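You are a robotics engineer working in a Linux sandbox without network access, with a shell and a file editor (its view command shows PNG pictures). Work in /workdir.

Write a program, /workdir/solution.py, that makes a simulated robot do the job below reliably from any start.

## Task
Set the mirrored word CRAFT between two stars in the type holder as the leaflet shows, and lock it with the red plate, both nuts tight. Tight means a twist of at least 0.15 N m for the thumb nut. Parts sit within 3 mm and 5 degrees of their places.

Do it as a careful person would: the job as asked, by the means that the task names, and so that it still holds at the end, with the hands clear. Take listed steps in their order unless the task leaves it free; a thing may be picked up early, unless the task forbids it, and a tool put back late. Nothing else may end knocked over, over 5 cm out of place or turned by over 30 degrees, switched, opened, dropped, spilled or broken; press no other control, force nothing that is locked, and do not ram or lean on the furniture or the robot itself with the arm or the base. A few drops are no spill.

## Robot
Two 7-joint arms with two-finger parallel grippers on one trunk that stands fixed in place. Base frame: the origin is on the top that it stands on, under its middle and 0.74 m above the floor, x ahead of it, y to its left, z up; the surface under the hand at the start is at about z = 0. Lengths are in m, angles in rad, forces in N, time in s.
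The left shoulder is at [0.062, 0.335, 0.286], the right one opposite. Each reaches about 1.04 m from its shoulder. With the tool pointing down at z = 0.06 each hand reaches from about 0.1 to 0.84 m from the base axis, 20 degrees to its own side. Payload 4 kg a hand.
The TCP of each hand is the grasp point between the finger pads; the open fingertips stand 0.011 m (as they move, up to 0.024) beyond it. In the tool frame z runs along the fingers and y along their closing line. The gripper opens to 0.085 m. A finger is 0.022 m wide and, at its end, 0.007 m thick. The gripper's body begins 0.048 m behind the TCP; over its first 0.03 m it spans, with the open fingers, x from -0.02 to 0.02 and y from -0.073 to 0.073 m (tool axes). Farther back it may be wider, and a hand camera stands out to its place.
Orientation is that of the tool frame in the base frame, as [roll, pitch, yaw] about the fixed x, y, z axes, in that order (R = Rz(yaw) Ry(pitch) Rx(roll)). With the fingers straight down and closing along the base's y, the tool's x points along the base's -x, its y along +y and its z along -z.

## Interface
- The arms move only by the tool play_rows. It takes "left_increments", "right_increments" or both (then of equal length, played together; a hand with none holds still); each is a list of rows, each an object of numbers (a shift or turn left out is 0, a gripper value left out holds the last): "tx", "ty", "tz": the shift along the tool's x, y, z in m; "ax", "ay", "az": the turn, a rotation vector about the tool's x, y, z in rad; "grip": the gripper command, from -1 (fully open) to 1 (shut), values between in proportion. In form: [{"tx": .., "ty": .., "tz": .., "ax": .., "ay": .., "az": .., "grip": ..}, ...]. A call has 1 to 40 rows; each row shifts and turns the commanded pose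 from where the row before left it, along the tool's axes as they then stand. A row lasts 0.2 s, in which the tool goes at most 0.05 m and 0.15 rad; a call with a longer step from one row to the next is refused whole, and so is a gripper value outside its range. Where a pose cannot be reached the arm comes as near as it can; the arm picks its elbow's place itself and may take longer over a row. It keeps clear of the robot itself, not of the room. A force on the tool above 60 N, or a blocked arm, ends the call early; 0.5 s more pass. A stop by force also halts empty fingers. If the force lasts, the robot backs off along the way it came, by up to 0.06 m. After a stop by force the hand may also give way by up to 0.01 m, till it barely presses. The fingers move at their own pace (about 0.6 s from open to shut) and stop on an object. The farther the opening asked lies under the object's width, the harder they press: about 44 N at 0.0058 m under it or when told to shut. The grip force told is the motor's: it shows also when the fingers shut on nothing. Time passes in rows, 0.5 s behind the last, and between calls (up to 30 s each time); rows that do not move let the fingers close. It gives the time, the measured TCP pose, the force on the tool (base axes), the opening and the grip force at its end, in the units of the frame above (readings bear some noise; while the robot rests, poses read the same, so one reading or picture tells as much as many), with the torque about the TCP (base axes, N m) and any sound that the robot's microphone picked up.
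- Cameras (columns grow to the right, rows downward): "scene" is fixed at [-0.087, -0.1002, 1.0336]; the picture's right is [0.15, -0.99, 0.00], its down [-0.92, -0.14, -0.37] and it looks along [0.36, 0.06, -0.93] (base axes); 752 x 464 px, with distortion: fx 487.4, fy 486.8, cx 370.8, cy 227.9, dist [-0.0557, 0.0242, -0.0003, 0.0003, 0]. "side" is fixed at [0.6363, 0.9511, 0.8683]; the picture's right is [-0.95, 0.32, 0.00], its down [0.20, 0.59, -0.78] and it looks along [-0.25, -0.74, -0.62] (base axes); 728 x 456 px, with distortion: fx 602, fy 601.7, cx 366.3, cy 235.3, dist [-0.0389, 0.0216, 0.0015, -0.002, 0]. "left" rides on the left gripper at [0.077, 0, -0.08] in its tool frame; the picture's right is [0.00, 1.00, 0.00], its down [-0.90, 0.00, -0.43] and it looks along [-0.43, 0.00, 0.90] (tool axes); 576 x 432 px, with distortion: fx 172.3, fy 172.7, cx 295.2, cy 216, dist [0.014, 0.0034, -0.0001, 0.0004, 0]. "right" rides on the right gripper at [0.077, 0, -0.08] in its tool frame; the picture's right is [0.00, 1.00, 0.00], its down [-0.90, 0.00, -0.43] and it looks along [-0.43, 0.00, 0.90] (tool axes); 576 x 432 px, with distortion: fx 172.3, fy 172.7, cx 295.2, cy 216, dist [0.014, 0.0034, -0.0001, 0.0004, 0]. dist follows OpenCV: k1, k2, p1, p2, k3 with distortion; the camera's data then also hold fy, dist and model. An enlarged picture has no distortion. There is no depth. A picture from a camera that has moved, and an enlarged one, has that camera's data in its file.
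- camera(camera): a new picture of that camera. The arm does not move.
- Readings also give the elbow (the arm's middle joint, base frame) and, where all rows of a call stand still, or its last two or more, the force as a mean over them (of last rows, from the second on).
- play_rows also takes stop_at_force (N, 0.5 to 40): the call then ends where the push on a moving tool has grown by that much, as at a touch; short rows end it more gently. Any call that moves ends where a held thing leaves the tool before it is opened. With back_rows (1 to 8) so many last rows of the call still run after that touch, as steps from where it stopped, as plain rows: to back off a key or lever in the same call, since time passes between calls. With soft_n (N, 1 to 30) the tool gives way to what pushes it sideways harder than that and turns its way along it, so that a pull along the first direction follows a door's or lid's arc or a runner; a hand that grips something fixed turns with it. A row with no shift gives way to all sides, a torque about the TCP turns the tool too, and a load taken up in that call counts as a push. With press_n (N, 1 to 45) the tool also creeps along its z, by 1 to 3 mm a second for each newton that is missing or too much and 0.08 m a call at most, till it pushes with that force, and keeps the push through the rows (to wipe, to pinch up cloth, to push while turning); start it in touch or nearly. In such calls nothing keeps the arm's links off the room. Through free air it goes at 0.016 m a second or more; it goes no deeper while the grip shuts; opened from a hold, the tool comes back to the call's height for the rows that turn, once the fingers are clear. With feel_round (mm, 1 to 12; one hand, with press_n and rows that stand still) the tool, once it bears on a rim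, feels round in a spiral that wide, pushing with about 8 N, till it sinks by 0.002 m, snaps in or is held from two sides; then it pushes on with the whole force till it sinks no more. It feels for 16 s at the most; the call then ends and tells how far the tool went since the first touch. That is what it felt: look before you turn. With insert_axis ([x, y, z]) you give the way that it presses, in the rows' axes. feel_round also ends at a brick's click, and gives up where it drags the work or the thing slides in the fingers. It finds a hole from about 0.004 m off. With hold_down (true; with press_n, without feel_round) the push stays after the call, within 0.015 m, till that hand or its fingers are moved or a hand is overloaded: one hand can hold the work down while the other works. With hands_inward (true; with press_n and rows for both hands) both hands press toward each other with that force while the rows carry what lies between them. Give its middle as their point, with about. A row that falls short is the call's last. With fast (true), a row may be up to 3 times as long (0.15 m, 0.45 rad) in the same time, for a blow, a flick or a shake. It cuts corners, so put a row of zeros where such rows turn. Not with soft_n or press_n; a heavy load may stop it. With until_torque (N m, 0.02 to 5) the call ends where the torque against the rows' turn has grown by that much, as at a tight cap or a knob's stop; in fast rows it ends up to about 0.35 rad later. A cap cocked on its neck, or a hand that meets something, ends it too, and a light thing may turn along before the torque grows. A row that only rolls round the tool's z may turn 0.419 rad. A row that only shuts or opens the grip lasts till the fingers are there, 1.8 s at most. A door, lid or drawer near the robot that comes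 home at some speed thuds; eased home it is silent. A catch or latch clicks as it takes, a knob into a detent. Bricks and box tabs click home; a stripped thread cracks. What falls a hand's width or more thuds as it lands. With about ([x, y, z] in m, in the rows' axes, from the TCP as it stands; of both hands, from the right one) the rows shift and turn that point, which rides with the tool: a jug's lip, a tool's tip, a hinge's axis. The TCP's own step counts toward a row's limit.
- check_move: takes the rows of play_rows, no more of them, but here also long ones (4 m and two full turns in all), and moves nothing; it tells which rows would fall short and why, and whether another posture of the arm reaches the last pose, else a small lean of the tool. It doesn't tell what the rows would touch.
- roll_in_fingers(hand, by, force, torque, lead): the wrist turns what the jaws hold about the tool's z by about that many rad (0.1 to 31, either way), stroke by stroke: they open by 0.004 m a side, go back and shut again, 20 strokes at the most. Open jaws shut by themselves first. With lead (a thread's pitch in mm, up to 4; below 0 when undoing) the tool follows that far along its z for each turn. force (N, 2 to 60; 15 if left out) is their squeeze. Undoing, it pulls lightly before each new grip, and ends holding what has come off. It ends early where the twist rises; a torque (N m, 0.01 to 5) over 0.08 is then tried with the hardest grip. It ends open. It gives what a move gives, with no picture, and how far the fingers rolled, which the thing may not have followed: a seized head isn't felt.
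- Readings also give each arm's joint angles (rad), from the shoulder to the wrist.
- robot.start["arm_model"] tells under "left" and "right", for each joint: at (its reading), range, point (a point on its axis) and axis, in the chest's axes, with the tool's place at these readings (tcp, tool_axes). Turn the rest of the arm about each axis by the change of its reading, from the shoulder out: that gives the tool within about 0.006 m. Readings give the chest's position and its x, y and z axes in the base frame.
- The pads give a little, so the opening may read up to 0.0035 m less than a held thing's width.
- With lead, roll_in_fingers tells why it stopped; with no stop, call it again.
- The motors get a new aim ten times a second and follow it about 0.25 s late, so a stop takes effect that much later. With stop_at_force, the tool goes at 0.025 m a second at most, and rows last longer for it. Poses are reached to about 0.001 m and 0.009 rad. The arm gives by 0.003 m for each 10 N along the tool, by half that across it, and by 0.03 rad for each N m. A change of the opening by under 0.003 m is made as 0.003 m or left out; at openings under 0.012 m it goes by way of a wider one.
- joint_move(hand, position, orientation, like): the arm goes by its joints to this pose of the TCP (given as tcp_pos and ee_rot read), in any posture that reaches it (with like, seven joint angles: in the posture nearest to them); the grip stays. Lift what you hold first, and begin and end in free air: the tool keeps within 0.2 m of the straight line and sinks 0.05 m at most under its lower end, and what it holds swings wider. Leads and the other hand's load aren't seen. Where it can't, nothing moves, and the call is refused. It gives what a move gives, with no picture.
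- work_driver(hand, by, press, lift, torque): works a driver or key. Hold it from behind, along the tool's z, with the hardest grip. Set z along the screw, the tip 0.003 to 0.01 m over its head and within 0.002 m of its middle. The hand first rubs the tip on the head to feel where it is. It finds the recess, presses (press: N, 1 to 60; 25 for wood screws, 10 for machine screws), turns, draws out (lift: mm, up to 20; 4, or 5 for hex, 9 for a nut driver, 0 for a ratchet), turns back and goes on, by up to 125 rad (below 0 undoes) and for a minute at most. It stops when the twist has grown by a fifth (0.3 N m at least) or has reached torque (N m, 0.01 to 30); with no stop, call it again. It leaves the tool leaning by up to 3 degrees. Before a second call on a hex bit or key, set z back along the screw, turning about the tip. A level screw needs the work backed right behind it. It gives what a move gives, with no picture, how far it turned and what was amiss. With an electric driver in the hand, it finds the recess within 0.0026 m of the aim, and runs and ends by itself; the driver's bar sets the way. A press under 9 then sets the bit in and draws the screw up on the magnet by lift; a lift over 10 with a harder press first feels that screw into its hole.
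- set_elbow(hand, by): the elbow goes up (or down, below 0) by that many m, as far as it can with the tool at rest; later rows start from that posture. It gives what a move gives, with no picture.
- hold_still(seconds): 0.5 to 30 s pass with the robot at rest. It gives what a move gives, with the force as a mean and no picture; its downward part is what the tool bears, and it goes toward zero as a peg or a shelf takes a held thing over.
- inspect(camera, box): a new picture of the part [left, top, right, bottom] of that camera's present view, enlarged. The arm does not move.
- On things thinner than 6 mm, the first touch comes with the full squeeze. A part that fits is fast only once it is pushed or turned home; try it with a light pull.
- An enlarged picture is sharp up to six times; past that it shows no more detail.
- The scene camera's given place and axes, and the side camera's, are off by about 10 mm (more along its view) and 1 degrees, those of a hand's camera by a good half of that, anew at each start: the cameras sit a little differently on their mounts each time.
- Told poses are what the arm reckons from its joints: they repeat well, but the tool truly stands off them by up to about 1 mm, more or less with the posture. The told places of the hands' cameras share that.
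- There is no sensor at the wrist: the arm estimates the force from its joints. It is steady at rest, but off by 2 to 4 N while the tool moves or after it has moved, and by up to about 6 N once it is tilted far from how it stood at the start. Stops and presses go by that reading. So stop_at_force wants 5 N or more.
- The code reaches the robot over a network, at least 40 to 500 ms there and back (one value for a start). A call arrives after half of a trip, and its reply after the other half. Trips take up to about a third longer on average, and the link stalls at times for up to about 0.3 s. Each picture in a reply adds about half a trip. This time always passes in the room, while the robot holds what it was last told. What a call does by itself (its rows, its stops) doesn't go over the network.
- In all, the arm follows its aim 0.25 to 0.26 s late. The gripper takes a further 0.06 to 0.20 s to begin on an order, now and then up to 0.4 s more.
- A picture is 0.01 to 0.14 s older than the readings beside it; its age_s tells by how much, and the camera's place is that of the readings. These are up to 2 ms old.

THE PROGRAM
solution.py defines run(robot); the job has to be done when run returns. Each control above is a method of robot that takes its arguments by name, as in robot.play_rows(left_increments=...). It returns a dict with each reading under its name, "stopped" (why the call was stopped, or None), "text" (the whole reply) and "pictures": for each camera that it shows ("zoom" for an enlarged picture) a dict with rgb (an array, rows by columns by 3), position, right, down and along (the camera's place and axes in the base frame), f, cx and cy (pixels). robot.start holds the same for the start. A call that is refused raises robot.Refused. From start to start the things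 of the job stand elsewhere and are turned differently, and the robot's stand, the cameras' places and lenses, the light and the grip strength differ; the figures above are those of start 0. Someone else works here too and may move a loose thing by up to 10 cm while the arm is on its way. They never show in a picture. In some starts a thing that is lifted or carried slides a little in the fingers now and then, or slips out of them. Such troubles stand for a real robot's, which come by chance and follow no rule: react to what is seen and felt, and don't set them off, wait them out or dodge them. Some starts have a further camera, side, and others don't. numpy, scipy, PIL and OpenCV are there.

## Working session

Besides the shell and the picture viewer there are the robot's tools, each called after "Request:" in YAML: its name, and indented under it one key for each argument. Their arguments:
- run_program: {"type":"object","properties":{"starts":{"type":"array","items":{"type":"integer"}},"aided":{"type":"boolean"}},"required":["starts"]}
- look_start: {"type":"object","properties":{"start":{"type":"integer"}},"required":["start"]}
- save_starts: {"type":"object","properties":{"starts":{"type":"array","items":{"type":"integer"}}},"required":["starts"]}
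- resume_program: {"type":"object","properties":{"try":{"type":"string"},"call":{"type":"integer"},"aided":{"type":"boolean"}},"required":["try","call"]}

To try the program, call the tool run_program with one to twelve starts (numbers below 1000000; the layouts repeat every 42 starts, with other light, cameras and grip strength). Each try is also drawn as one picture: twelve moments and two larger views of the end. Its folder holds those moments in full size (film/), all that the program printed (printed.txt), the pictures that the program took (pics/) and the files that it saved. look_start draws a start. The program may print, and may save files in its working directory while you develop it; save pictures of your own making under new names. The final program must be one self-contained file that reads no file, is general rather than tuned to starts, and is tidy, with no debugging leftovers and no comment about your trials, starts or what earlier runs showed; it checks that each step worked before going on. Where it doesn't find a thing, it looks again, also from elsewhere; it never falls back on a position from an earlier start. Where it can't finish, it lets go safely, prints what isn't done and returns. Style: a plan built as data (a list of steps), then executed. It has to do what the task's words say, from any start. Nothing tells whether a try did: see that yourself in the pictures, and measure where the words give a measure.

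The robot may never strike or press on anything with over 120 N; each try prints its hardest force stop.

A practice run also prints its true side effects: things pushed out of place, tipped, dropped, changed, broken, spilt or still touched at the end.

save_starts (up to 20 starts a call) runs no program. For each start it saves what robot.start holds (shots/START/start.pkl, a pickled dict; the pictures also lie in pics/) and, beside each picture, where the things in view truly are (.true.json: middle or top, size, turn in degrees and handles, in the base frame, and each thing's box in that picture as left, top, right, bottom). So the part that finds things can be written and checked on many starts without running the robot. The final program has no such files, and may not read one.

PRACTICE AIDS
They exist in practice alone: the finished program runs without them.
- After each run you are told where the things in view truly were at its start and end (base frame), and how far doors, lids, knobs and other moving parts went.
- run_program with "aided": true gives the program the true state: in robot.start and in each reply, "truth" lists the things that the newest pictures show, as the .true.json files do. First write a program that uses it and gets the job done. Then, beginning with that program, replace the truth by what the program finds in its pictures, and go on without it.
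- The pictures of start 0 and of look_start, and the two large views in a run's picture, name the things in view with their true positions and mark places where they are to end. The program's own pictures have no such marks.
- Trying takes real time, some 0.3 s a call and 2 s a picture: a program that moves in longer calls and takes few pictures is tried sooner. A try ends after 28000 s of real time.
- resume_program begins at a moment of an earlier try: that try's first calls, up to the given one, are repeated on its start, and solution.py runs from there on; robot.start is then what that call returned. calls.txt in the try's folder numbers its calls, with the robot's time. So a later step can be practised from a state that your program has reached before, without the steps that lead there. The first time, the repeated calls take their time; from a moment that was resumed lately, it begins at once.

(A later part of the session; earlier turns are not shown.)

View /workdir/v/a.png

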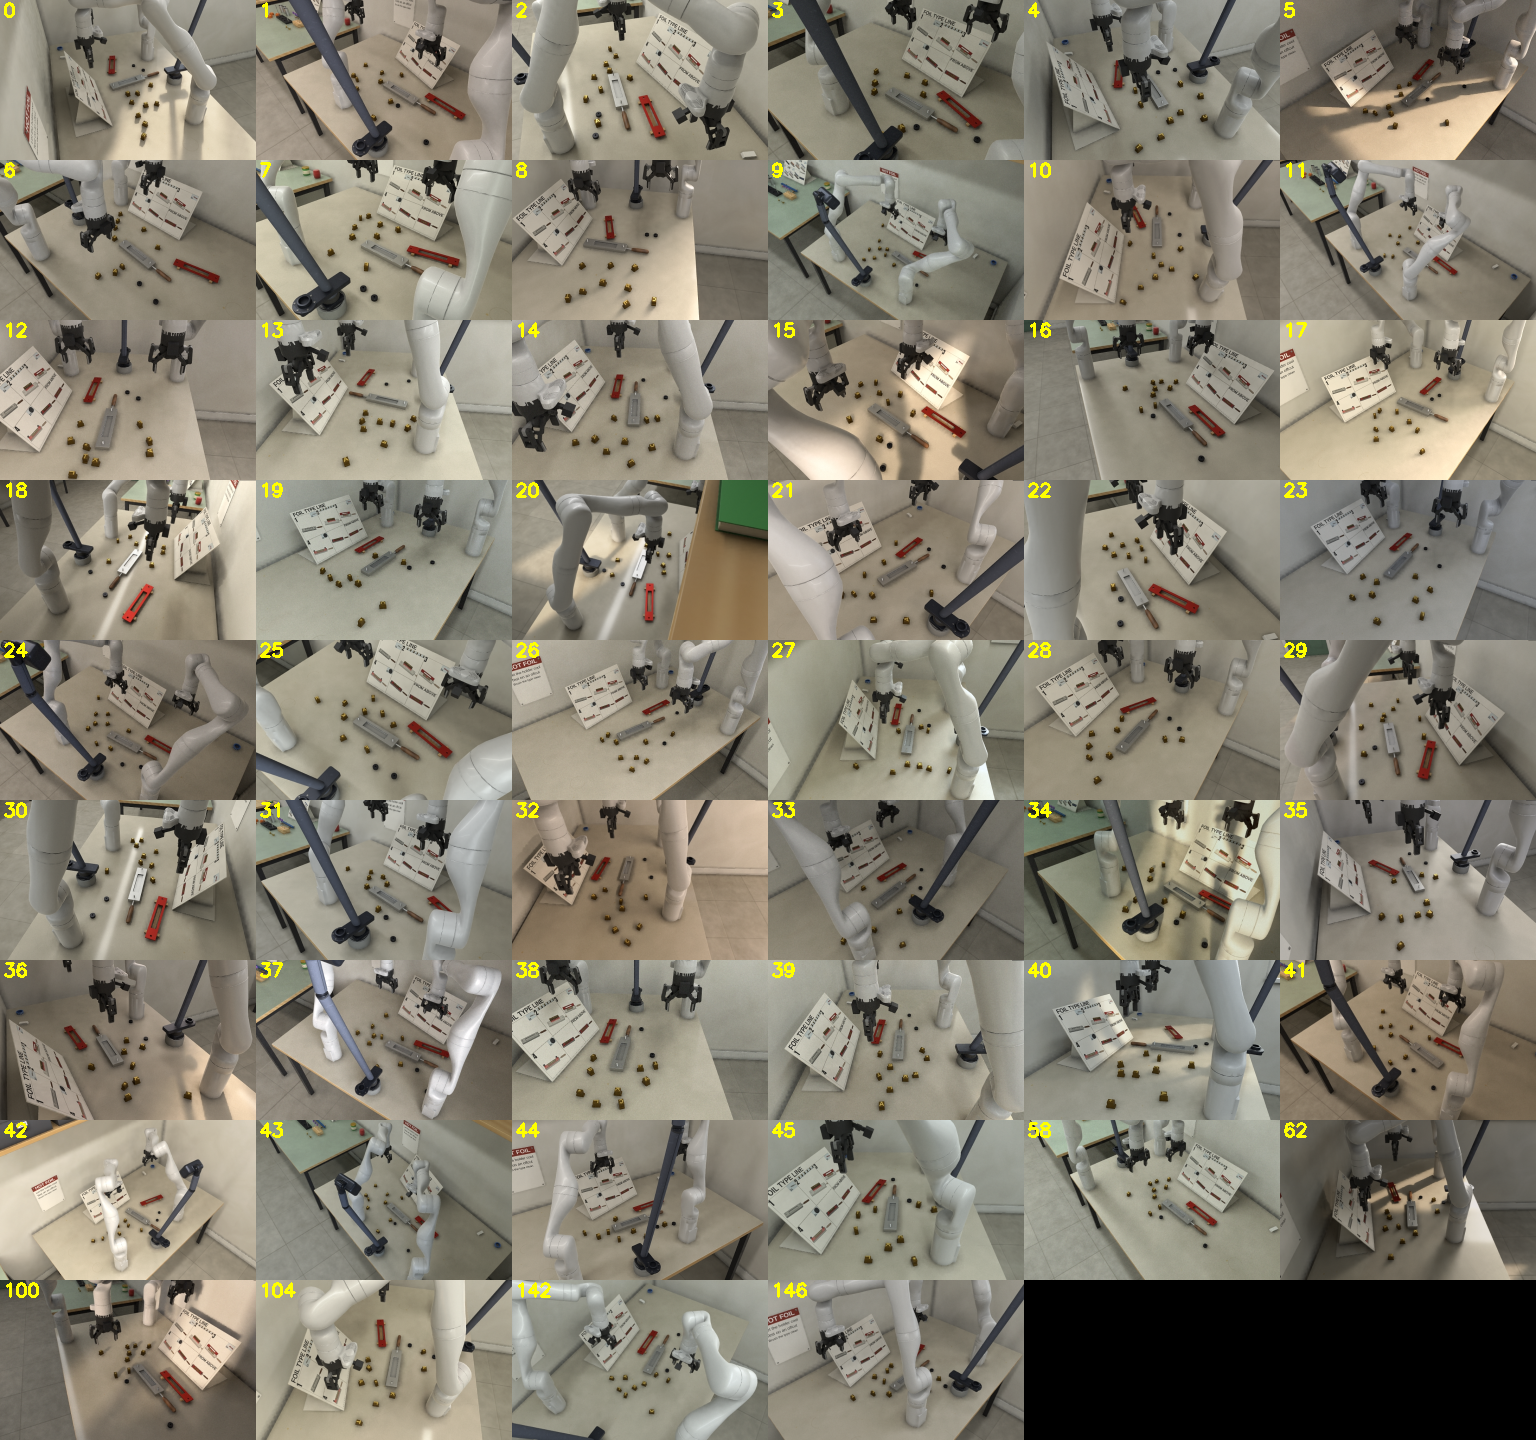

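```bash
cd /workdir/dev; wc -l p*.py; cat build.sh; cat p0_models.py
```

```text
   309 p0_models.py
   326 p1_vision.py
   282 p2_arm.py
   494 p3_cell.py
   660 p4_job.py
     8 pm.py
  2079 total
#!/bin/bash
# build.sh [extra files]: solution.py = parts + extras
cd /workdir/dev; cat p0_models.py p1_vision.py p2_arm.py p3_cell.py p4_job.py "$@" > ../solution.py; python3 -m py_compile ../solution.py; rm -rf ../__pycache__; wc -l ../solution.py
"""Set the mirrored word CRAFT between two stars in the type holder and lock it with plate and nuts.

The job is the list of steps in PLAN at the end of this file.  Things are found by matching their
look in the pictures, and are then measured by fitting their edges in enlarged hand-camera pictures.
Poses are 4 x 4 matrices in the base frame; lengths are in m, except in the models, which are in mm.
"""
from collections import Counter
from copy import copy
from dataclasses import dataclass, field, replace
from itertools import chain, islice, product
from operator import itemgetter
from typing import Callable

import cv2
import numpy as np
from scipy.spatial.transform import Rotation

MM = 0.001
WORD = "*CRAFT*"
first = itemgetter(0)


# ---------------------------------------------------------------- poses

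def shift(x=0.0, y=0.0, z=0.0):
    pose = np.eye(4)
    pose[:3, 3] = x, y, z
    return pose


def turn(x=0.0, y=0.0, z=0.0):
    pose = np.eye(4)
    pose[:3, :3] = Rotation.from_rotvec([x, y, z]).as_matrix()
    return pose


def nudge(step):
    """The pose given by three shifts and a rotation vector."""
    return shift(*step[:3]) @ turn(*step[3:6])


def step_between(a, b):
    """The shifts and the rotation vector, in a's axes, that lead from a to b."""
    change = inverse(a) @ b
    return np.r_[change[:3, 3], Rotation.from_matrix(change[:3, :3]).as_rotvec()]


def inverse(pose):
    return np.linalg.inv(pose)


def carry(pose, points):
    return np.asarray(points) @ pose[:3, :3].T + pose[:3, 3]


def heading(pose):
    """The turn of a pose about the vertical, read from its y axis, which a tilt leaves level."""
    return np.arctan2(-pose[0, 1], pose[1, 1])


def raised(pose, by):
    return shift(z=by) @ pose


def upright(pose, z):
    """The pose laid flat at height z."""
    return shift(pose[0, 3], pose[1, 3], z) @ turn(z=heading(pose))


def tilt(pose):
    return np.arccos(np.clip(pose[2, 2], -1, 1))


def apart(a, b):
    """The level distance between two poses."""
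    return np.hypot(*(a[:2, 3] - b[:2, 3]))


def near(a, b, length, angle):
    step = step_between(a, b)
    return np.linalg.norm(step[:3]) < length and np.linalg.norm(step[3:]) < angle


def wrap(angle):
    return (angle + np.pi) % (2 * np.pi) - np.pi


CUBE_TURNS = np.array([turn(*vector) for vector in Rotation.create_group("O").as_rotvec()])


# ---------------------------------------------------------------- what the things are like (mm)

TABLE, BROWN, GOLD, RED = (186, 176, 154), (90, 64, 22), (215, 180, 85), (145, 35, 27)
STEEL, SHADE, WOOD, BLACK = (168, 165, 158), (135, 133, 128), (128, 92, 68), (36, 36, 38)
LIGHTNESS, REDNESS, YELLOWNESS = np.array([(0.33, 0.34, 0.33), (2, -2, 0), (1, 1, -2)])     # of log R, G and B
PLAIN = (LIGHTNESS, REDNESS, YELLOWNESS)
GREYISH = (0.05 * LIGHTNESS, 0.1 * REDNESS, YELLOWNESS)     # steel is as light as its glare, but never yellow
GILT = (0.5 * LIGHTNESS, 0.2 * REDNESS, LIGHTNESS + 0.7 * YELLOWNESS)      # gold stands out from brown and table
BRASSY = (-1, 10, -10, 0.5)             # weights of log R, G and B and an offset: above 0 for that colour
REDDISH = (6, -6, 0, -3.7)
DARK = (-8, 0, 3, 22.5)
ALWAYS, FACING, AVERTED = 0, 1, -1      # when an edge shows, by how the face under it is turned to the camera

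GLYPHS = {      # outlines as they stand mirrored on the blocks, holes after the outer line
    "*": [[(r * np.sin(k * np.pi / 5), r * np.cos(k * np.pi / 5)) for k, r in enumerate((6.63, 2.99) * 5)]],
    "C": [[(-1.23, 8.98), (-4.1, 7.97), (-6.16, 6.1), (-3.82, 3.5), (-2.29, 4.91), (-0.82, 5.4), (0.67, 5.24),
           (2.03, 4.44), (3.18, 2.95), (3.8, 1.03), (3.8, -1.03), (3.18, -2.95), (2.03, -4.44), (0.67, -5.24),
           (-0.82, -5.4), (-2.29, -4.91), (-3.82, -3.5), (-6.16, -6.1), (-4.1, -7.97), (-1.23, -8.98),
           (1.78, -8.66), (4.39, -7.14), (6.33, -4.65), (7.33, -1.6), (7.33, 1.6), (6.33, 4.65), (4.39, 7.14),
           (1.78, 8.66)]],
    "R": [[(7.93, 9.11), (-0.92, 9.0), (-2.31, 8.83), (-3.62, 8.41), (-4.82, 7.72), (-5.86, 6.76), (-6.58, 5.62),
           (-7.0, 4.29), (-7.03, 2.86), (-6.64, 1.49), (-5.92, 0.33), (-4.85, -0.72), (-3.05, -1.69),
           (-7.87, -9.11), (-3.71, -9.11), (0.95, -1.97), (4.41, -1.97), (4.41, -9.11), (7.93, -9.11)],
          [(-3.5, 3.82), (-3.17, 4.45), (-2.55, 4.99), (-1.48, 5.45), (4.41, 5.45), (4.41, 1.55), (-1.47, 1.55),
           (-2.66, 2.07), (-3.21, 2.64), (-3.47, 3.14)]],
    "A": [[(-2.06, 9.08), (-9.39, -9.08), (-5.6, -9.08), (-4.1, -5.35), (4.1, -5.35), (5.6, -9.08), (9.39, -9.08),
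           (2.06, 9.08)], [(0, 4.87), (2.7, -1.85), (-2.7, -1.85)]],
    "F": [[(-7.05, 9.03), (-7.05, 5.5), (3.34, 5.5), (3.34, 1.36), (-3.88, 1.36), (-3.88, -2.15), (3.34, -2.15),
           (3.34, -9.03), (6.85, -9.03), (6.85, 9.03)]],
    "T": [[(-7.6, 9.05), (-7.6, 5.5), (-1.78, 5.5), (-1.78, -9.05), (1.78, -9.05), (1.78, 5.5), (7.6, 5.5),
           (7.6, 9.05)]],
    "K": [[(-8.75, 9.08), (2.19, 0), (-8.75, -9.08), (-3.28, -9.08), (4.74, -2.4), (4.74, -9.08), (8.23, -9.08),
           (8.23, 9.08), (4.74, 9.08), (4.74, 2.4), (-3.28, 9.08)]],
    "L": [[(6.06, 9.05), (2.57, 9.05), (2.57, -5.49), (-6.1, -5.49), (-6.1, -9.05), (6.06, -9.05)]],
}
BLOCK_WIDTH = {"*": 16, "C": 19, "R": 20, "A": 22, "F": 17, "T": 18, "K": 21, "L": 15}
BLOCK_BODY, BLOCK_FOOT, FOOT_TOP, BODY_TOP, GLYPH_TOP = 22, 30, 8, 26.7, 28
RELIEF = GLYPH_TOP - BODY_TOP
ROUNDING = 1.05         # the radius of a block's edges
HOLDER_WIDTH, HOLDER_TOP, SLOT_LENGTH, SLOT_WIDTH, SLOT_FLOOR = 56, 20, 132, 31.4, 12
SLOT_ROOM = 130         # the length that the slot has below its mouth
STUD_X, STUD_TOP, THREAD_TOP, PITCH = 102, 38, 32, 1.0
PLATE_WIDTH, PLATE_THICK, WINDOW_WIDTH, REST_TOP, PLATE_TOP = 44, 6, 23.5, 12, 26
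NUT_WIDTH, NUT_HOLE, NUT_TOP = 24, 6.6, 12
LEAFLET_SLOPE = np.radians(60)


def rectangle(length, width, x=0, y=0):
    return np.array([(-1, -1), (1, -1), (1, 1), (-1, 1)]) * (length / 2, width / 2) + (x, y)


def circle(diameter, x=0, y=0, corners=20):
    angles = np.arange(corners) * 2 * np.pi / corners
    return np.c_[np.cos(angles), np.sin(angles)] * diameter / 2 + (x, y)


def stroke(start, end, width):
    start, end = np.array(start, float), np.array(end, float)
    side = (end - start)[::-1] * (-1, 1) * width / 2 / np.linalg.norm(end - start)
    return np.array([start - side, end - side, end + side, start + side])


def rim(corners, z, contrast=(0, 0, 0), shows=ALWAYS, piece=3.0, hole=False, radius=0.0, doubt=0.0):
    """Cut an outline into pieces, a row each: middle, half span, outward normal, contrast, shows, radius, doubt.

    The contrast is the colour of the material less that of what lies beside it, or zero if that varies.
    A rounded edge is given by its axis and its radius.  The doubt is how far above or below z the edge
    may seem to lie, depending on how the face under it is lit.
    """
    corners = np.array(corners, float)
    following = np.roll(corners, -1, 0)
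    clockwise = np.sum(corners[:, 0] * following[:, 1] - corners[:, 1] * following[:, 0]) < 0
    outward = -1 if clockwise != hole else 1
    contrast = np.array(contrast) / max(np.linalg.norm(contrast), 1)
    rows = []
    for a, b in zip(corners, following):
        length = np.linalg.norm(b - a)
        count = max(1, round(length / piece))
        normal = outward * np.array([b[1] - a[1], a[0] - b[0], 0]) / length
        for k in range(count):
            middle, span = a + (b - a) * (k + 0.5) / count, (b - a) * 0.35 / count
            rows.append([*np.r_[middle, z, span, 0] * MM, *normal, *contrast, shows, radius * MM, doubt * MM])
    return np.array(rows)


def moved(edges, pose):
    """Pieces of edge, given in the frame in which their thing has this pose."""
    return np.c_[carry(pose, edges[:, :3]), edges[:, 3:6] @ pose[:3, :3].T, edges[:, 6:9] @ pose[:3, :3].T, edges[:, 9:]]


@dataclass
class Solid:
    """A box with rounded edges: the pose of its middle, the half sizes of its core, the radius round that."""
    pose: np.ndarray
    half: np.ndarray
    radius: float = 0.0

    def at(self, pose):
        return Solid(pose @ self.pose, self.half, self.radius)

    def corners(self):
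        return carry(self.pose, np.array(list(product((-1, 1), repeat=3))) * (self.half + self.radius))

    def surface(self, spacing):
        """Points that cover the faces of the box."""
        grid = np.array(list(product(*(np.linspace(-1, 1, int(2 * half / spacing) + 2) for half in self.half))))
        return carry(self.pose, grid[np.abs(grid).max(1) == 1] * self.half)

    def distance(self, points):
        beyond = np.abs((points - self.pose[:3, 3]) @ self.pose[:3, :3]) - self.half
        return np.linalg.norm(np.maximum(beyond, 0), axis=-1) + np.minimum(beyond.max(-1), 0) - self.radius


def cuboid(xs, ys, zs, radius=0):
    """The solid that spans these ranges (mm)."""
    low, high = np.array([xs, ys, zs], float).T * MM
    return Solid(shift(*(low + high) / 2), np.abs(high - low) / 2 - radius * MM, radius * MM)


def frame_parts(outer, inner, height):
    """The four bars (mm) round a window."""
    (length, width), (x, y) = np.divide(outer, 2), np.divide(inner, 2)
    return [bar for side in (-1, 1) for bar in (cuboid((-length, length), (side * y, side * width), (0, height)),
                                                cuboid((side * x, side * length), (-width, width), (0, height)))]


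@dataclass(eq=False)
class Model:
    """A kind of thing, in a frame at the middle of its underside."""
    name: str
    window: tuple           # middle x, height, length and width of the plane patch in which its look is given
    paint: list             # layers of (outlines, colour) on the table's colour
    solids: list = field(default_factory=list)
    edges: np.ndarray = None
    repeat: float = 2 * np.pi       # the turn after which it looks the same again
    slope: float = 0.0
    mix: tuple = PLAIN              # the tones by which it is told
    tint: tuple = None              # the colour that it has from every side
    parts: list = None              # the boxes that make up its shape, where the solids are too rough for that

    def shape(self):
        return self.parts or self.solids

    def middle(self):
        return self.solids[0].pose

    def radius(self):
        return np.linalg.norm(self.solids[0].half)

    def turned_over(self, pose):
        return pose @ self.middle() @ turn(x=np.pi) @ inverse(self.middle())


def block_model(glyph):
    width = BLOCK_WIDTH[glyph]
    dark = np.subtract(BROWN, TABLE)
    edges = [rim(line, GLYPH_TOP - doubt, np.subtract(GOLD, BROWN), shows, hole=k > 0, doubt=doubt)
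             for k, line in enumerate(GLYPHS[glyph]) for shows, doubt in ((AVERTED, 0), (FACING, RELIEF / 2))]
    edges += [rim(rectangle(width - 2 * ROUNDING, depth - 2 * ROUNDING), z, dark, shows, 5, radius=ROUNDING)
              for depth, z, shows in ((BLOCK_BODY, BODY_TOP - ROUNDING, AVERTED), (BLOCK_FOOT, ROUNDING, FACING))]
    across = (-width / 2, width / 2)
    return Model(glyph, (0, GLYPH_TOP, width - 2, BLOCK_BODY - 2),
                 [([rectangle(width + 1, BLOCK_FOOT)], BROWN), (GLYPHS[glyph], GOLD)],
                 [cuboid(across, (-BLOCK_BODY / 2, BLOCK_BODY / 2), (0, GLYPH_TOP)),
                  cuboid(across, (-BLOCK_FOOT / 2, BLOCK_FOOT / 2), (0, FOOT_TOP))],
                 np.vstack(edges), mix=GILT, tint=BRASSY)


BLOCKS = {glyph: block_model(glyph) for glyph in GLYPHS}
SPOT = Model(
    "small thing", (0, 18, 48, 48), [([circle(29)], BROWN), ([circle(14)], (140, 108, 48))],
    [cuboid((-15, 15), (-15, 15), (0, 30))], repeat=0)
HOLDER = Model(
    "holder", (60, HOLDER_TOP, 384, 84),
    [([rectangle(248, 68), rectangle(126, 30, 184)], (160, 153, 136)), ([rectangle(236, 56)], STEEL),
     ([rectangle(36, 6, 135)], STEEL), ([rectangle(SLOT_LENGTH, SLOT_WIDTH)], SHADE),
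     ([rectangle(SLOT_LENGTH - 4, SLOT_WIDTH - 4)], STEEL), ([rectangle(92, 20, 193)], WOOD)],
    [cuboid((-118, 118), (-28, 28), (0, HOLDER_TOP)), cuboid((118, 241), (-11, 11), (0, 22)),
     *(cuboid((x - 3, x + 3), (-3, 3), (0, STUD_TOP)) for x in (-STUD_X, STUD_X))],
    np.vstack([rim(rectangle(235.6, 55.9), HOLDER_TOP, piece=8),
               rim(rectangle(SLOT_LENGTH, SLOT_WIDTH), HOLDER_TOP, (1, 1, 1), FACING, 8, hole=True)]),
    mix=GREYISH,
    parts=[cuboid((-118, 118), (-28, 28), (0, SLOT_FLOOR)), cuboid((118, 241), (-10, 10), (0, 20)),
           *frame_parts((236, 56), (SLOT_LENGTH, SLOT_WIDTH), HOLDER_TOP)])
PLATE_LINES = [rectangle(232, PLATE_WIDTH), rectangle(SLOT_LENGTH, WINDOW_WIDTH)]
PLATE = Model(
    "plate", (0, PLATE_THICK, 260, 72), [(PLATE_LINES, RED)],
    [cuboid((-116, 116), (-PLATE_WIDTH / 2, PLATE_WIDTH / 2), (0, PLATE_THICK))],
    np.vstack([rim(line, z, (1, -2, -1), shows, 8, hole=k > 0) for k, line in enumerate(PLATE_LINES)
               for z, shows in ((PLATE_THICK, AVERTED), (0, FACING))]),
    repeat=np.pi, tint=REDDISH, parts=frame_parts((232, PLATE_WIDTH), (SLOT_LENGTH, WINDOW_WIDTH), PLATE_THICK))
REST = Model(
    "plate rest", (0, REST_TOP, 184, 64), [],
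    [cuboid((-92, 92), (-10, 10), (0, REST_TOP)), *(cuboid((x - 7, x + 7), (-32, 32), (0, REST_TOP)) for x in (-85, 85))])
NUT = Model(
    "nut", (0, 6, 44, 44), [([circle(27)], BLACK)], [cuboid((-12, 12), (-12, 12), (0, NUT_TOP))],
    np.vstack([rim(circle(NUT_WIDTH), NUT_TOP, (-1, -1, -1), AVERTED, 4),
               rim(circle(NUT_WIDTH), 0, (-1, -1, -1), FACING, 4),
               rim(circle(NUT_HOLE, corners=10), NUT_TOP, (1, 1, 1), hole=True)]),
    repeat=0, tint=DARK,
    parts=[cuboid((-11.6, 11.6), (-4.8, 4.8), (0, NUT_TOP)).at(turn(z=k * np.pi / 4)) for k in range(4)])
SMALL = (SPOT, NUT, *BLOCKS.values())
LEAFLET = Model(
    "leaflet", (0, 132, 412, 292),
    [([rectangle(430, 310)], (215, 210, 198)),
     ([stroke((-196, 134), (8, 134), 17), stroke((70, -22), (198, -22), 13), stroke((-38, 113), (64, 113), 10),
       stroke((-194, 46), (-113, 31), 21)], (140, 137, 128)),
     ([stroke((-49, 38), (50, 20), 23), stroke((75, 39), (157, 25), 16), stroke((165, 24), (197, 20), 8),
       stroke((-106, -106), (-75, -111), 8)], (172, 166, 150)),
     ([stroke((-195, -90), (-115, -104), 22)], (170, 135, 118)),
     ([stroke((77, 54), (156, 41), 14), stroke((-26, 38), (27, 32), 9)], (150, 70, 65)),
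     ([stroke((-60, -74), (20, -88), 20), stroke((73, -88), (155, -88), 19)], (95, 52, 44)),
     ([stroke((-105, 29), (-74, 25), 8), stroke((-26, 49), (28, 41), 13), stroke((29, -91), (60, -94), 8),
       stroke((163, -88), (197, -88), 8)], (80, 62, 44)),
     ([rectangle(9, 20, x, y) for x, y in ((-194, 105), (-58, 104), (76, 105), (-194, -26))], (85, 83, 78)),
     ([circle(24, -83, -27)], (52, 52, 50))],
    [Solid(shift(z=0.132) @ turn(x=LEAFLET_SLOPE), np.array([0.21, 0.153, 0.004])),
     cuboid((-210, 210), (-76, 117), (0, 10)), cuboid((-210, 210), (20, 90), (0, 160))], slope=LEAFLET_SLOPE)
WALL = cuboid((-2000, 2000), (190, 1000), (0, 2000))        # behind the leaflet, in the leaflet's frame
```

```bash
cd /workdir/dev; cat p1_vision.py
```

```text
# ---------------------------------------------------------------- seeing

class View:
    """A picture with the pose of its camera."""

    def __init__(self, picture, correction=np.eye(4)):
        told = shift(*picture["position"])
        axes = np.array([picture["right"], picture["down"], picture["along"]]).T
        told[:3, :3] = Rotation.from_matrix(axes).as_matrix()
        self.told, self.pose = told, told @ correction
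        self.focus = np.array([picture["f"], picture.get("fy", picture["f"])])
        self.centre = np.array([picture["cx"], picture["cy"]])
        self.lens = picture.get("dist", np.zeros(5))
        self.rgb = np.array(picture["rgb"], np.float32)
        green, blue = self.rgb[..., 1], self.rgb[..., 2]
        blue[(green > 245) & (green - blue > 48)] = 120     # gold that glare has bleached gets its colour back
        self.clear = np.ones(self.rgb.shape[:2], np.uint8)

    def without(self, solids):
        """The same view with what these solids hide left out of account."""
        view = copy(self)
        view.clear = self.clear.copy()
        for corners in (solid.corners() for solid in solids):
            if self.depth(corners).min() > 0.004:
                cv2.fillConvexPoly(view.clear, cv2.convexHull(self.pixels(corners).astype(np.int32)), 0)
        return view

    def within(self, inside):
        """The same view, but only where it shows places on the table that pass the test."""
        view = copy(self)
        view.clear = self.clear * inside(self.ground(np.dstack(np.indices(self.clear.shape)[::-1]), 0))
        return view

    def rays(self, pixels):
        flat = (pixels - self.centre) / self.focus
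        rays = np.concatenate([flat, np.ones_like(flat[..., :1])], -1) @ self.pose[:3, :3].T
        return rays / np.linalg.norm(rays, axis=-1, keepdims=True)

    def ground(self, pixels, height):
        """The points at that height which the pixels show."""
        rays = self.rays(pixels)
        return self.pose[:3, 3] + rays * (self.pose[2, 3] - height) / np.maximum(-rays[..., 2:], 0.001)

    def depth(self, points):
        return (points - self.pose[:3, 3]) @ self.pose[:3, 2]

    def pixels(self, points, pose=None):
        pose = self.pose if pose is None else pose
        local = (points - pose[:3, 3]) @ pose[:3, :3]
        flat = local[..., :2] / np.maximum(local[..., 2:], 0.001)
        square = np.minimum((flat * flat).sum(-1, keepdims=True), 5.0)
        return flat * (1 + square * (self.lens[0] + square * self.lens[1])) * self.focus + self.centre

    def read(self, image, pixels):
        """The image's values at a grid of pixels, and which of them are in plain view."""
        pixels = np.clip(pixels, -9, 9999).astype(np.float32)
        values = cv2.remap(image, pixels, None, cv2.INTER_LINEAR, borderMode=cv2.BORDER_REPLICATE)
        return values, cv2.remap(self.clear, pixels, None, cv2.INTER_NEAREST) > 0

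    def shows(self, points):
        """Which of the points are in plain view."""
        return self.read(self.rgb, self.pixels(np.atleast_2d(points))[None])[1][0]

    def paleness(self, points):
        """How far from brown the picture is at these points."""
        red, _, blue = self.read(self.rgb, self.pixels(points)[None])[0][0].T
        return np.mean(blue / (red + 1))

    def tinted(self, model, explained=()):
        """How surely each pixel has the model's colour, from -1 to 1, but at most 0 on the explained solids."""
        votes = np.clip(cv2.GaussianBlur(tones(self.rgb, model.tint[:3]), (0, 0), 0.7) + model.tint[3], -1, 1)
        votes[(self.rgb.max(2) > 245) & (model.tint is BRASSY)] = 0      # glare bleaches the gold
        return np.minimum(votes * self.clear, self.without(explained).clear)

    def smoothed(self, model, size, point):
        """The picture's tones with no detail finer than the given size at that point."""
        pixels = size * self.focus[0] / np.linalg.norm(point - self.pose[:3, 3])
        return cv2.GaussianBlur(tones(self.rgb, model.mix), (0, 0), max(0.4 * pixels, 0.3))


def tones(rgb, mix):
    """Mixtures of the colours on a log scale, so that exposure and colour cast only add a constant."""
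    return np.log(np.asarray(rgb, np.float32) + 15) @ np.float32(mix).T


def pattern(model, cell):
    """The model's look in tones, on a grid of the given cell size."""
    middle, _, length, width = model.window
    size = np.round(np.array([length, width]) * MM / cell).astype(int)
    canvas = np.full((size[1] * 4, size[0] * 4, 3), TABLE, np.uint8)
    for outlines, colour in model.paint:
        lines = [(np.array(line) - (middle, 0)) * 4 * MM / cell + size * 2 - 0.5 for line in outlines]
        cv2.fillPoly(canvas, [np.round(line * 16).astype(np.int32) for line in lines], colour, cv2.LINE_AA, 4)
    look = cv2.resize(cv2.GaussianBlur(tones(canvas, model.mix), (0, 0), 1.5), tuple(size), interpolation=cv2.INTER_AREA)
    return look - look.mean((0, 1))


def likeness(view, image, model, look, pose, reach, cell):
    """How like the model the picture is (at most 1) when it is shifted from the pose by up to reach.

    Gives a grid of scores and the grid of the places that they are for.
    """
    middle = pose @ shift(model.window[0] * MM, 0, model.window[1] * MM)
    plane = middle @ turn(x=model.slope)
    counts = look.shape[1::-1] + 2 * np.ceil(np.ones(2) * reach / cell).astype(int)
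    along, across = ((np.arange(n) - (n - 1) / 2) * cell for n in counts)
    grid = plane[:3, 3] + along[None, :, None] * plane[:3, 0] + across[:, None, None] * plane[:3, 1]
    patch, seen = view.read(image, view.pixels(grid))
    seen = seen.astype(np.float32)
    patch = (patch - patch.mean((0, 1))) * seen[..., None]
    rows, columns = look.shape[:2]

    def window_sums(values):
        table = cv2.integral(values, sdepth=cv2.CV_64F)
        return table[rows:, columns:] - table[rows:, :-columns] - table[:-rows, columns:] + table[:-rows, :-columns]

    def weighed_by(weights):
        return cv2.matchTemplate(seen, np.ascontiguousarray(weights), cv2.TM_CCORR)

    count = np.maximum(window_sums(seen), 1)
    patch_sum, look_sum = window_sums(patch), np.dstack([weighed_by(look[..., k]) for k in range(3)])
    common = cv2.matchTemplate(patch, look, cv2.TM_CCORR) - (patch_sum * look_sum).sum(-1) / count
    patch_spread = window_sums((patch * patch).sum(-1)) - (patch_sum * patch_sum).sum(-1) / count
    look_spread = weighed_by((look * look).sum(-1)) - (look_sum * look_sum).sum(-1) / count
    scores = 2 * common / (patch_spread + np.maximum(look_spread, 0.7 * (look * look).sum()))
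    scores *= np.minimum(count / (0.8 * rows * columns), 1)
    places = (grid[:len(scores), :scores.shape[1]] + grid[rows - 1:, columns - 1:]) / 2
    if model.slope:
        rays = places - view.pose[:3, 3]
        places = places + rays * (middle[2, 3] - places[..., 2:]) / np.minimum(rays[..., 2:], -0.001)
    return scores, places - middle[:3, 3] + pose[:3, 3]


def best_match(view, model, poses, reach, cell):
    """The score and the pose that suit the picture best when the model is shifted from any of the poses."""
    image, look = view.smoothed(model, cell, poses[len(poses) // 2][:3, 3]), pattern(model, cell)
    best = (-1.0, poses[0])
    for pose in poses:
        scores, places = likeness(view, image, model, look, pose, reach, cell)
        top = np.unravel_index(scores.argmax(), scores.shape)
        if scores[top] > best[0]:
            best = (scores[top], shift(*places[top] - pose[:3, 3]) @ pose)
    return best


def turned(pose, span, step):
    """The pose turned about its z in steps, over the given span in all."""
    count = max(1, round(span / step))
    return [pose @ turn(z=(k - count // 2) * step) for k in range(count)]


def search(view, model, guess, reach, cell, span=None):
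    """Match in a coarse and a fine pass; span limits the turns that are tried round that of the guess."""
    step = min(np.radians(10), 6 * cell / (model.window[2] * MM))
    _, pose = best_match(view, model, turned(guess, span or model.repeat, step), reach, cell)
    return best_match(view, model, turned(pose, 1.75 * step if model.repeat else 0, step / 4), 3 * cell, cell / 2)


def spots(view, model, middle, reach, least):
    """The poses of all the places that look like a small round model, the best first."""
    cell = 0.003
    image = view.smoothed(model, cell, middle[:3, 3])
    scores, places = likeness(view, image, model, pattern(model, cell), middle, reach, cell)
    peaks = (scores >= cv2.dilate(scores, np.ones((13, 13), np.uint8))) & (scores > least)
    return [shift(*place) for place in places[peaks][np.argsort(-scores[peaks])]]


@dataclass
class Marks:
    """Where pieces of a model's edges were seen in a view."""
    view: View
    sought: np.ndarray      # the pieces that should have shown
    found: np.ndarray       # those that did
    pixels: np.ndarray
    normals: np.ndarray     # in the picture, scaled from pixels to m, and shorter where the edge is in doubt

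    def misses(self, pose, camera=None):
        return ((self.view.pixels(carry(pose, self.found[:, :3]), camera) - self.pixels) * self.normals).sum(1)


def find_edges(view, edges, pose, span):
    """Seek each visible piece of edge within span of where the pose puts it."""
    middles, halves, outward = np.hsplit(moved(edges, pose)[:, :9], 3)
    facing = ((view.pose[:3, 3] - middles) * outward).sum(1)
    starts, ends = view.pixels(middles - halves), view.pixels(middles + halves)
    centres, lines = (starts + ends) / 2, ends - starts
    normals = lines[:, ::-1] * (-1, 1) / np.maximum(np.linalg.norm(lines, axis=1, keepdims=True), 1e-6)
    normals *= np.sign(((view.pixels(middles + outward * MM) - centres) * normals).sum(1, keepdims=True))
    scale = view.focus[0] / np.maximum(view.depth(middles), 0.01)
    offsets = np.linspace(-1, 1, 41)
    extent = np.maximum(span * scale, 3.0)
    outlines = centres + normals * (edges[:, 13] * scale)[:, None]
    grid = (outlines[:, None, None] + lines[:, None, None] * np.linspace(-0.5, 0.5, 15)[None, None, :, None]
            + (normals * extent[:, None])[:, None, None] * offsets[None, :, None, None])
    colours, seen = view.read(cv2.GaussianBlur(view.rgb, (0, 0), 0.9), grid.reshape(len(edges), -1, 2))
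    sought = seen.all(1) & (facing * edges[:, 12] >= 0)
    profiles = colours.reshape(len(edges), len(offsets), -1, 3).mean(2)
    fall = -np.gradient(profiles, axis=1) / (extent[:, None, None] * (offsets[1] - offsets[0]))
    any_contrast = np.hypot(fall.mean(2), 2 * (fall[..., 0] - fall[..., 2]))
    strength = np.where(edges[:, 9:12].any(1)[:, None], (fall * edges[:, None, 9:12]).sum(2), any_contrast)
    peaks = (strength[:, 1:-1] >= strength[:, :-2]) & (strength[:, 1:-1] > strength[:, 2:])
    merit = np.where(peaks, strength[:, 1:-1] * (1 - 0.5 * offsets[1:-1] ** 2), 0)
    rows, top = np.arange(len(edges)), merit.argmax(1) + 1
    before, peak, after = (strength[rows, top + k] for k in (-1, 0, 1))
    offset = offsets[top] + (offsets[1] - offsets[0]) * (after - before) / np.maximum(4 * peak - 2 * before - 2 * after, 1e-6)
    good = sought & (merit.max(1) > max(0.8, 0.12 * np.median(merit.max(1))))
    pixels = centres + normals * (offset * extent)[:, None]
    scale *= np.hypot(1, edges[:, 14] * facing / np.linalg.norm(view.pose[:3, 3] - middles, axis=1) / 0.0001)
    return Marks(view, edges[sought], edges[good], pixels[good], (normals / scale[:, None])[good])


def least_misses(misses, spread, tolerance, change):
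    """Robust least squares: improve the change, of about the given spread, that is to make the misses vanish."""
    slopes = np.array([(misses(change + probe * 0.01) - misses(change - probe * 0.01)) * 50
                       for probe in np.diag(spread)]).T
    scaled = change / np.maximum(spread, 1e-9)
    for _ in range(8):
        errors = misses(scaled * spread)
        weighted = slopes.T / (tolerance ** 2 + errors ** 2)
        scaled -= np.linalg.solve(weighted @ slopes + np.eye(len(spread)), weighted @ errors + scaled)
    return scaled * spread


def agreement(marks, misses):
    """The share of the edges that lie within a pixel, or 0.3 mm, of where they should: the lesser of x and y."""
    close = [m.found[np.abs(miss) < np.maximum(np.linalg.norm(m.normals, axis=1), 0.0003)]
             for m, miss in zip(marks, misses)]
    agreeing, sought = ((np.vstack(pieces)[:, 6:8] ** 2).sum(0) for pieces in (close, [m.sought for m in marks]))
    return min(agreeing / np.maximum(sought, 5))


def fit(views, edges, pose, spread, span=0.002):
    """Refine a pose by its edges.  Gives the pose, the share of the edges that agree, and the marks."""
    prior, change = pose, np.zeros(6)
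    for span in (span, span / 2, 0.0006):
        marks = [find_edges(view, edges, pose, span) for view in views]
        change = least_misses(lambda step: np.concatenate([m.misses(prior @ nudge(step)) for m in marks]),
                              np.array(spread), span / 4, change)
        pose = prior @ nudge(change)
    return pose, agreement(marks, [m.misses(pose) for m in marks]), marks


def patches(view, model, explained):
    """The places of the patches that have the model's colour and about its size."""
    _, _, stats, centres = cv2.connectedComponentsWithStats(np.uint8(view.tinted(model, explained) > 0.7))
    points = view.ground(centres[1:], 0.015)
    areas = stats[1:, cv2.CC_STAT_AREA] * (view.depth(points) / view.focus[0] / model.radius()) ** 2
    return [shift(*point[:2]) for point in points[(areas > 0.12) & (areas < 8)]]


def crossings(poses, solid, eyes, rays):
    """How far along each ray it enters and leaves the solid, for each pose; the other way round where it misses."""
    poses = np.float32(poses @ solid.pose)
    axes = poses[:, :3, :3].transpose(0, 2, 1)
    slopes = 1 / (axes @ rays + 1e-12)
    middles, spans = axes @ (poses[:, :3, 3:] - eyes) * slopes, np.float32(solid.half)[:, None] * np.abs(slopes)
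    return (middles - spans).max(1), (middles + spans).min(1)


def sightlines(view, model, place, explained):
    """Eyes, rays and votes, a column each, for pixels on and round what has the model's colour near the place."""
    votes = view.tinted(model, explained)
    scale = view.focus[0] / view.depth(place[:3, 3])
    offsets = np.dstack(np.indices(votes.shape)[::-1]) - view.pixels(raised(place, 0.015)[:3, 3])
    core = np.uint8((votes > 0.7) & (np.linalg.norm(offsets, axis=2) < (1.5 * model.radius() + 0.02) * scale))
    core = cv2.morphologyEx(core, cv2.MORPH_OPEN, np.ones((int(0.002 * scale) + 1,) * 2, np.uint8))
    chosen = np.argwhere((cv2.distanceTransform(1 - core, cv2.DIST_L2, 3) < 0.008 * scale) & (votes != 0))
    chosen = np.random.default_rng(0).permutation(chosen)[:500]
    return np.float32(np.c_[np.tile(view.pose[:3, 3], (len(chosen), 1)), view.rays(chosen[:, ::-1]), votes[tuple(chosen.T)]]).T


def meeting_point(lines, guess):
    """The point nearest to lines, each given by a point and a direction; the guess settles what they leave open."""
    across = [np.eye(3) - np.outer(line[3:], line[3:]) / (line[3:] @ line[3:]) for line in lines]
    return np.linalg.solve(sum(across) + 0.1 * np.eye(3), sum(a @ line[:3] for a, line in zip(across, lines)) + 0.1 * guess)


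def fit_silhouette(views, model, place, explained, solids):
    """The pose, however tilted, in which the model best covers its colour in the views, and how well (at most 1).

    The solids are what is known to be round it: they hide it, and it cannot reach into them.
    """
    bundles = [sightlines(view, model, place, explained) for view in views]
    eyes, rays, (votes,) = np.vsplit(np.hstack(bundles), (3, 6))
    if (votes > 0.7).sum() < 100:
        return place, 0.0
    ends = np.full(len(votes), 9, np.float32)
    for solid in solids:
        (enter,), (leave,) = crossings(np.eye(4)[None], solid, eyes, rays)
        ends = np.where(enter < leave, np.minimum(ends, enter), ends)
    shape = [solid.at(inverse(model.middle())) for solid in model.shape()]
    corners = np.vstack([solid.corners() for solid in shape])

    def merit(poses, blur):
        chords = np.max([np.minimum(leave, ends) - enter
                         for enter, leave in (crossings(poses, solid, eyes, rays) for solid in shape)], axis=0)
        points = corners @ poses[:, :3, :3].transpose(0, 2, 1) + poses[:, None, :3, 3]
        sunk = np.max([-solid.distance(points) - 0.001 for solid in solids], axis=0).clip(0).mean(1)
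        return np.clip(0.5 + chords / np.float32(blur), 0, 1) @ votes / votes.clip(0).sum() - 100 * sunk

    def anneal(poses, rounds, size):
        """The poses, each improved by random steps of about that size, the best first."""
        merits = merit(poses, 2 * size + 0.002)
        for _ in range(rounds):
            steps = random.normal(size=(len(poses), 6)) * random.uniform(0, 1.5 * size, (len(poses), 1))
            changes = np.tile(np.eye(4), (len(poses), 1, 1))
            changes[:, :3, 3], changes[:, :3, :3] = steps[:, :3], Rotation.from_rotvec(steps[:, 3:] / levers).as_matrix()
            tried = merit(poses @ changes, 2 * size + 0.002)
            poses, merits = np.where((tried > merits)[:, None, None], poses @ changes, poses), np.maximum(tried, merits)
        return poses[np.argsort(-merits)]

    random, half = np.random.default_rng(0), model.solids[0].half
    levers = np.sqrt(half @ half - half ** 2) / 1.5
    middle = meeting_point([bundle[:6, bundle[6] > 0.7].mean(1) for bundle in bundles if bundle[6].max(initial=0) > 0.7],
                           raised(place, 0.015)[:3, 3])
    poses = np.array([pose @ side for pose in turned(shift(*middle), np.pi / 2, np.pi / 12) for side in CUBE_TURNS])
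    poses = anneal(anneal(poses, 16, 0.004)[:48], 40, 0.002)
    for _ in range(2):      # a box looks much alike however it is turned over, so each way is tried
        poses = anneal(np.vstack([poses[:8], poses[0] @ CUBE_TURNS]), 60, 0.0012)
    pose = anneal(poses[:6], 80, 0.0004)[0]
    score = merit(pose[None], 0.003)[0]
    if not model.repeat:
        pose = pose @ turn(z=np.arctan2(pose[2, 1], pose[2, 0]))
    return pose @ inverse(model.middle()), score
```

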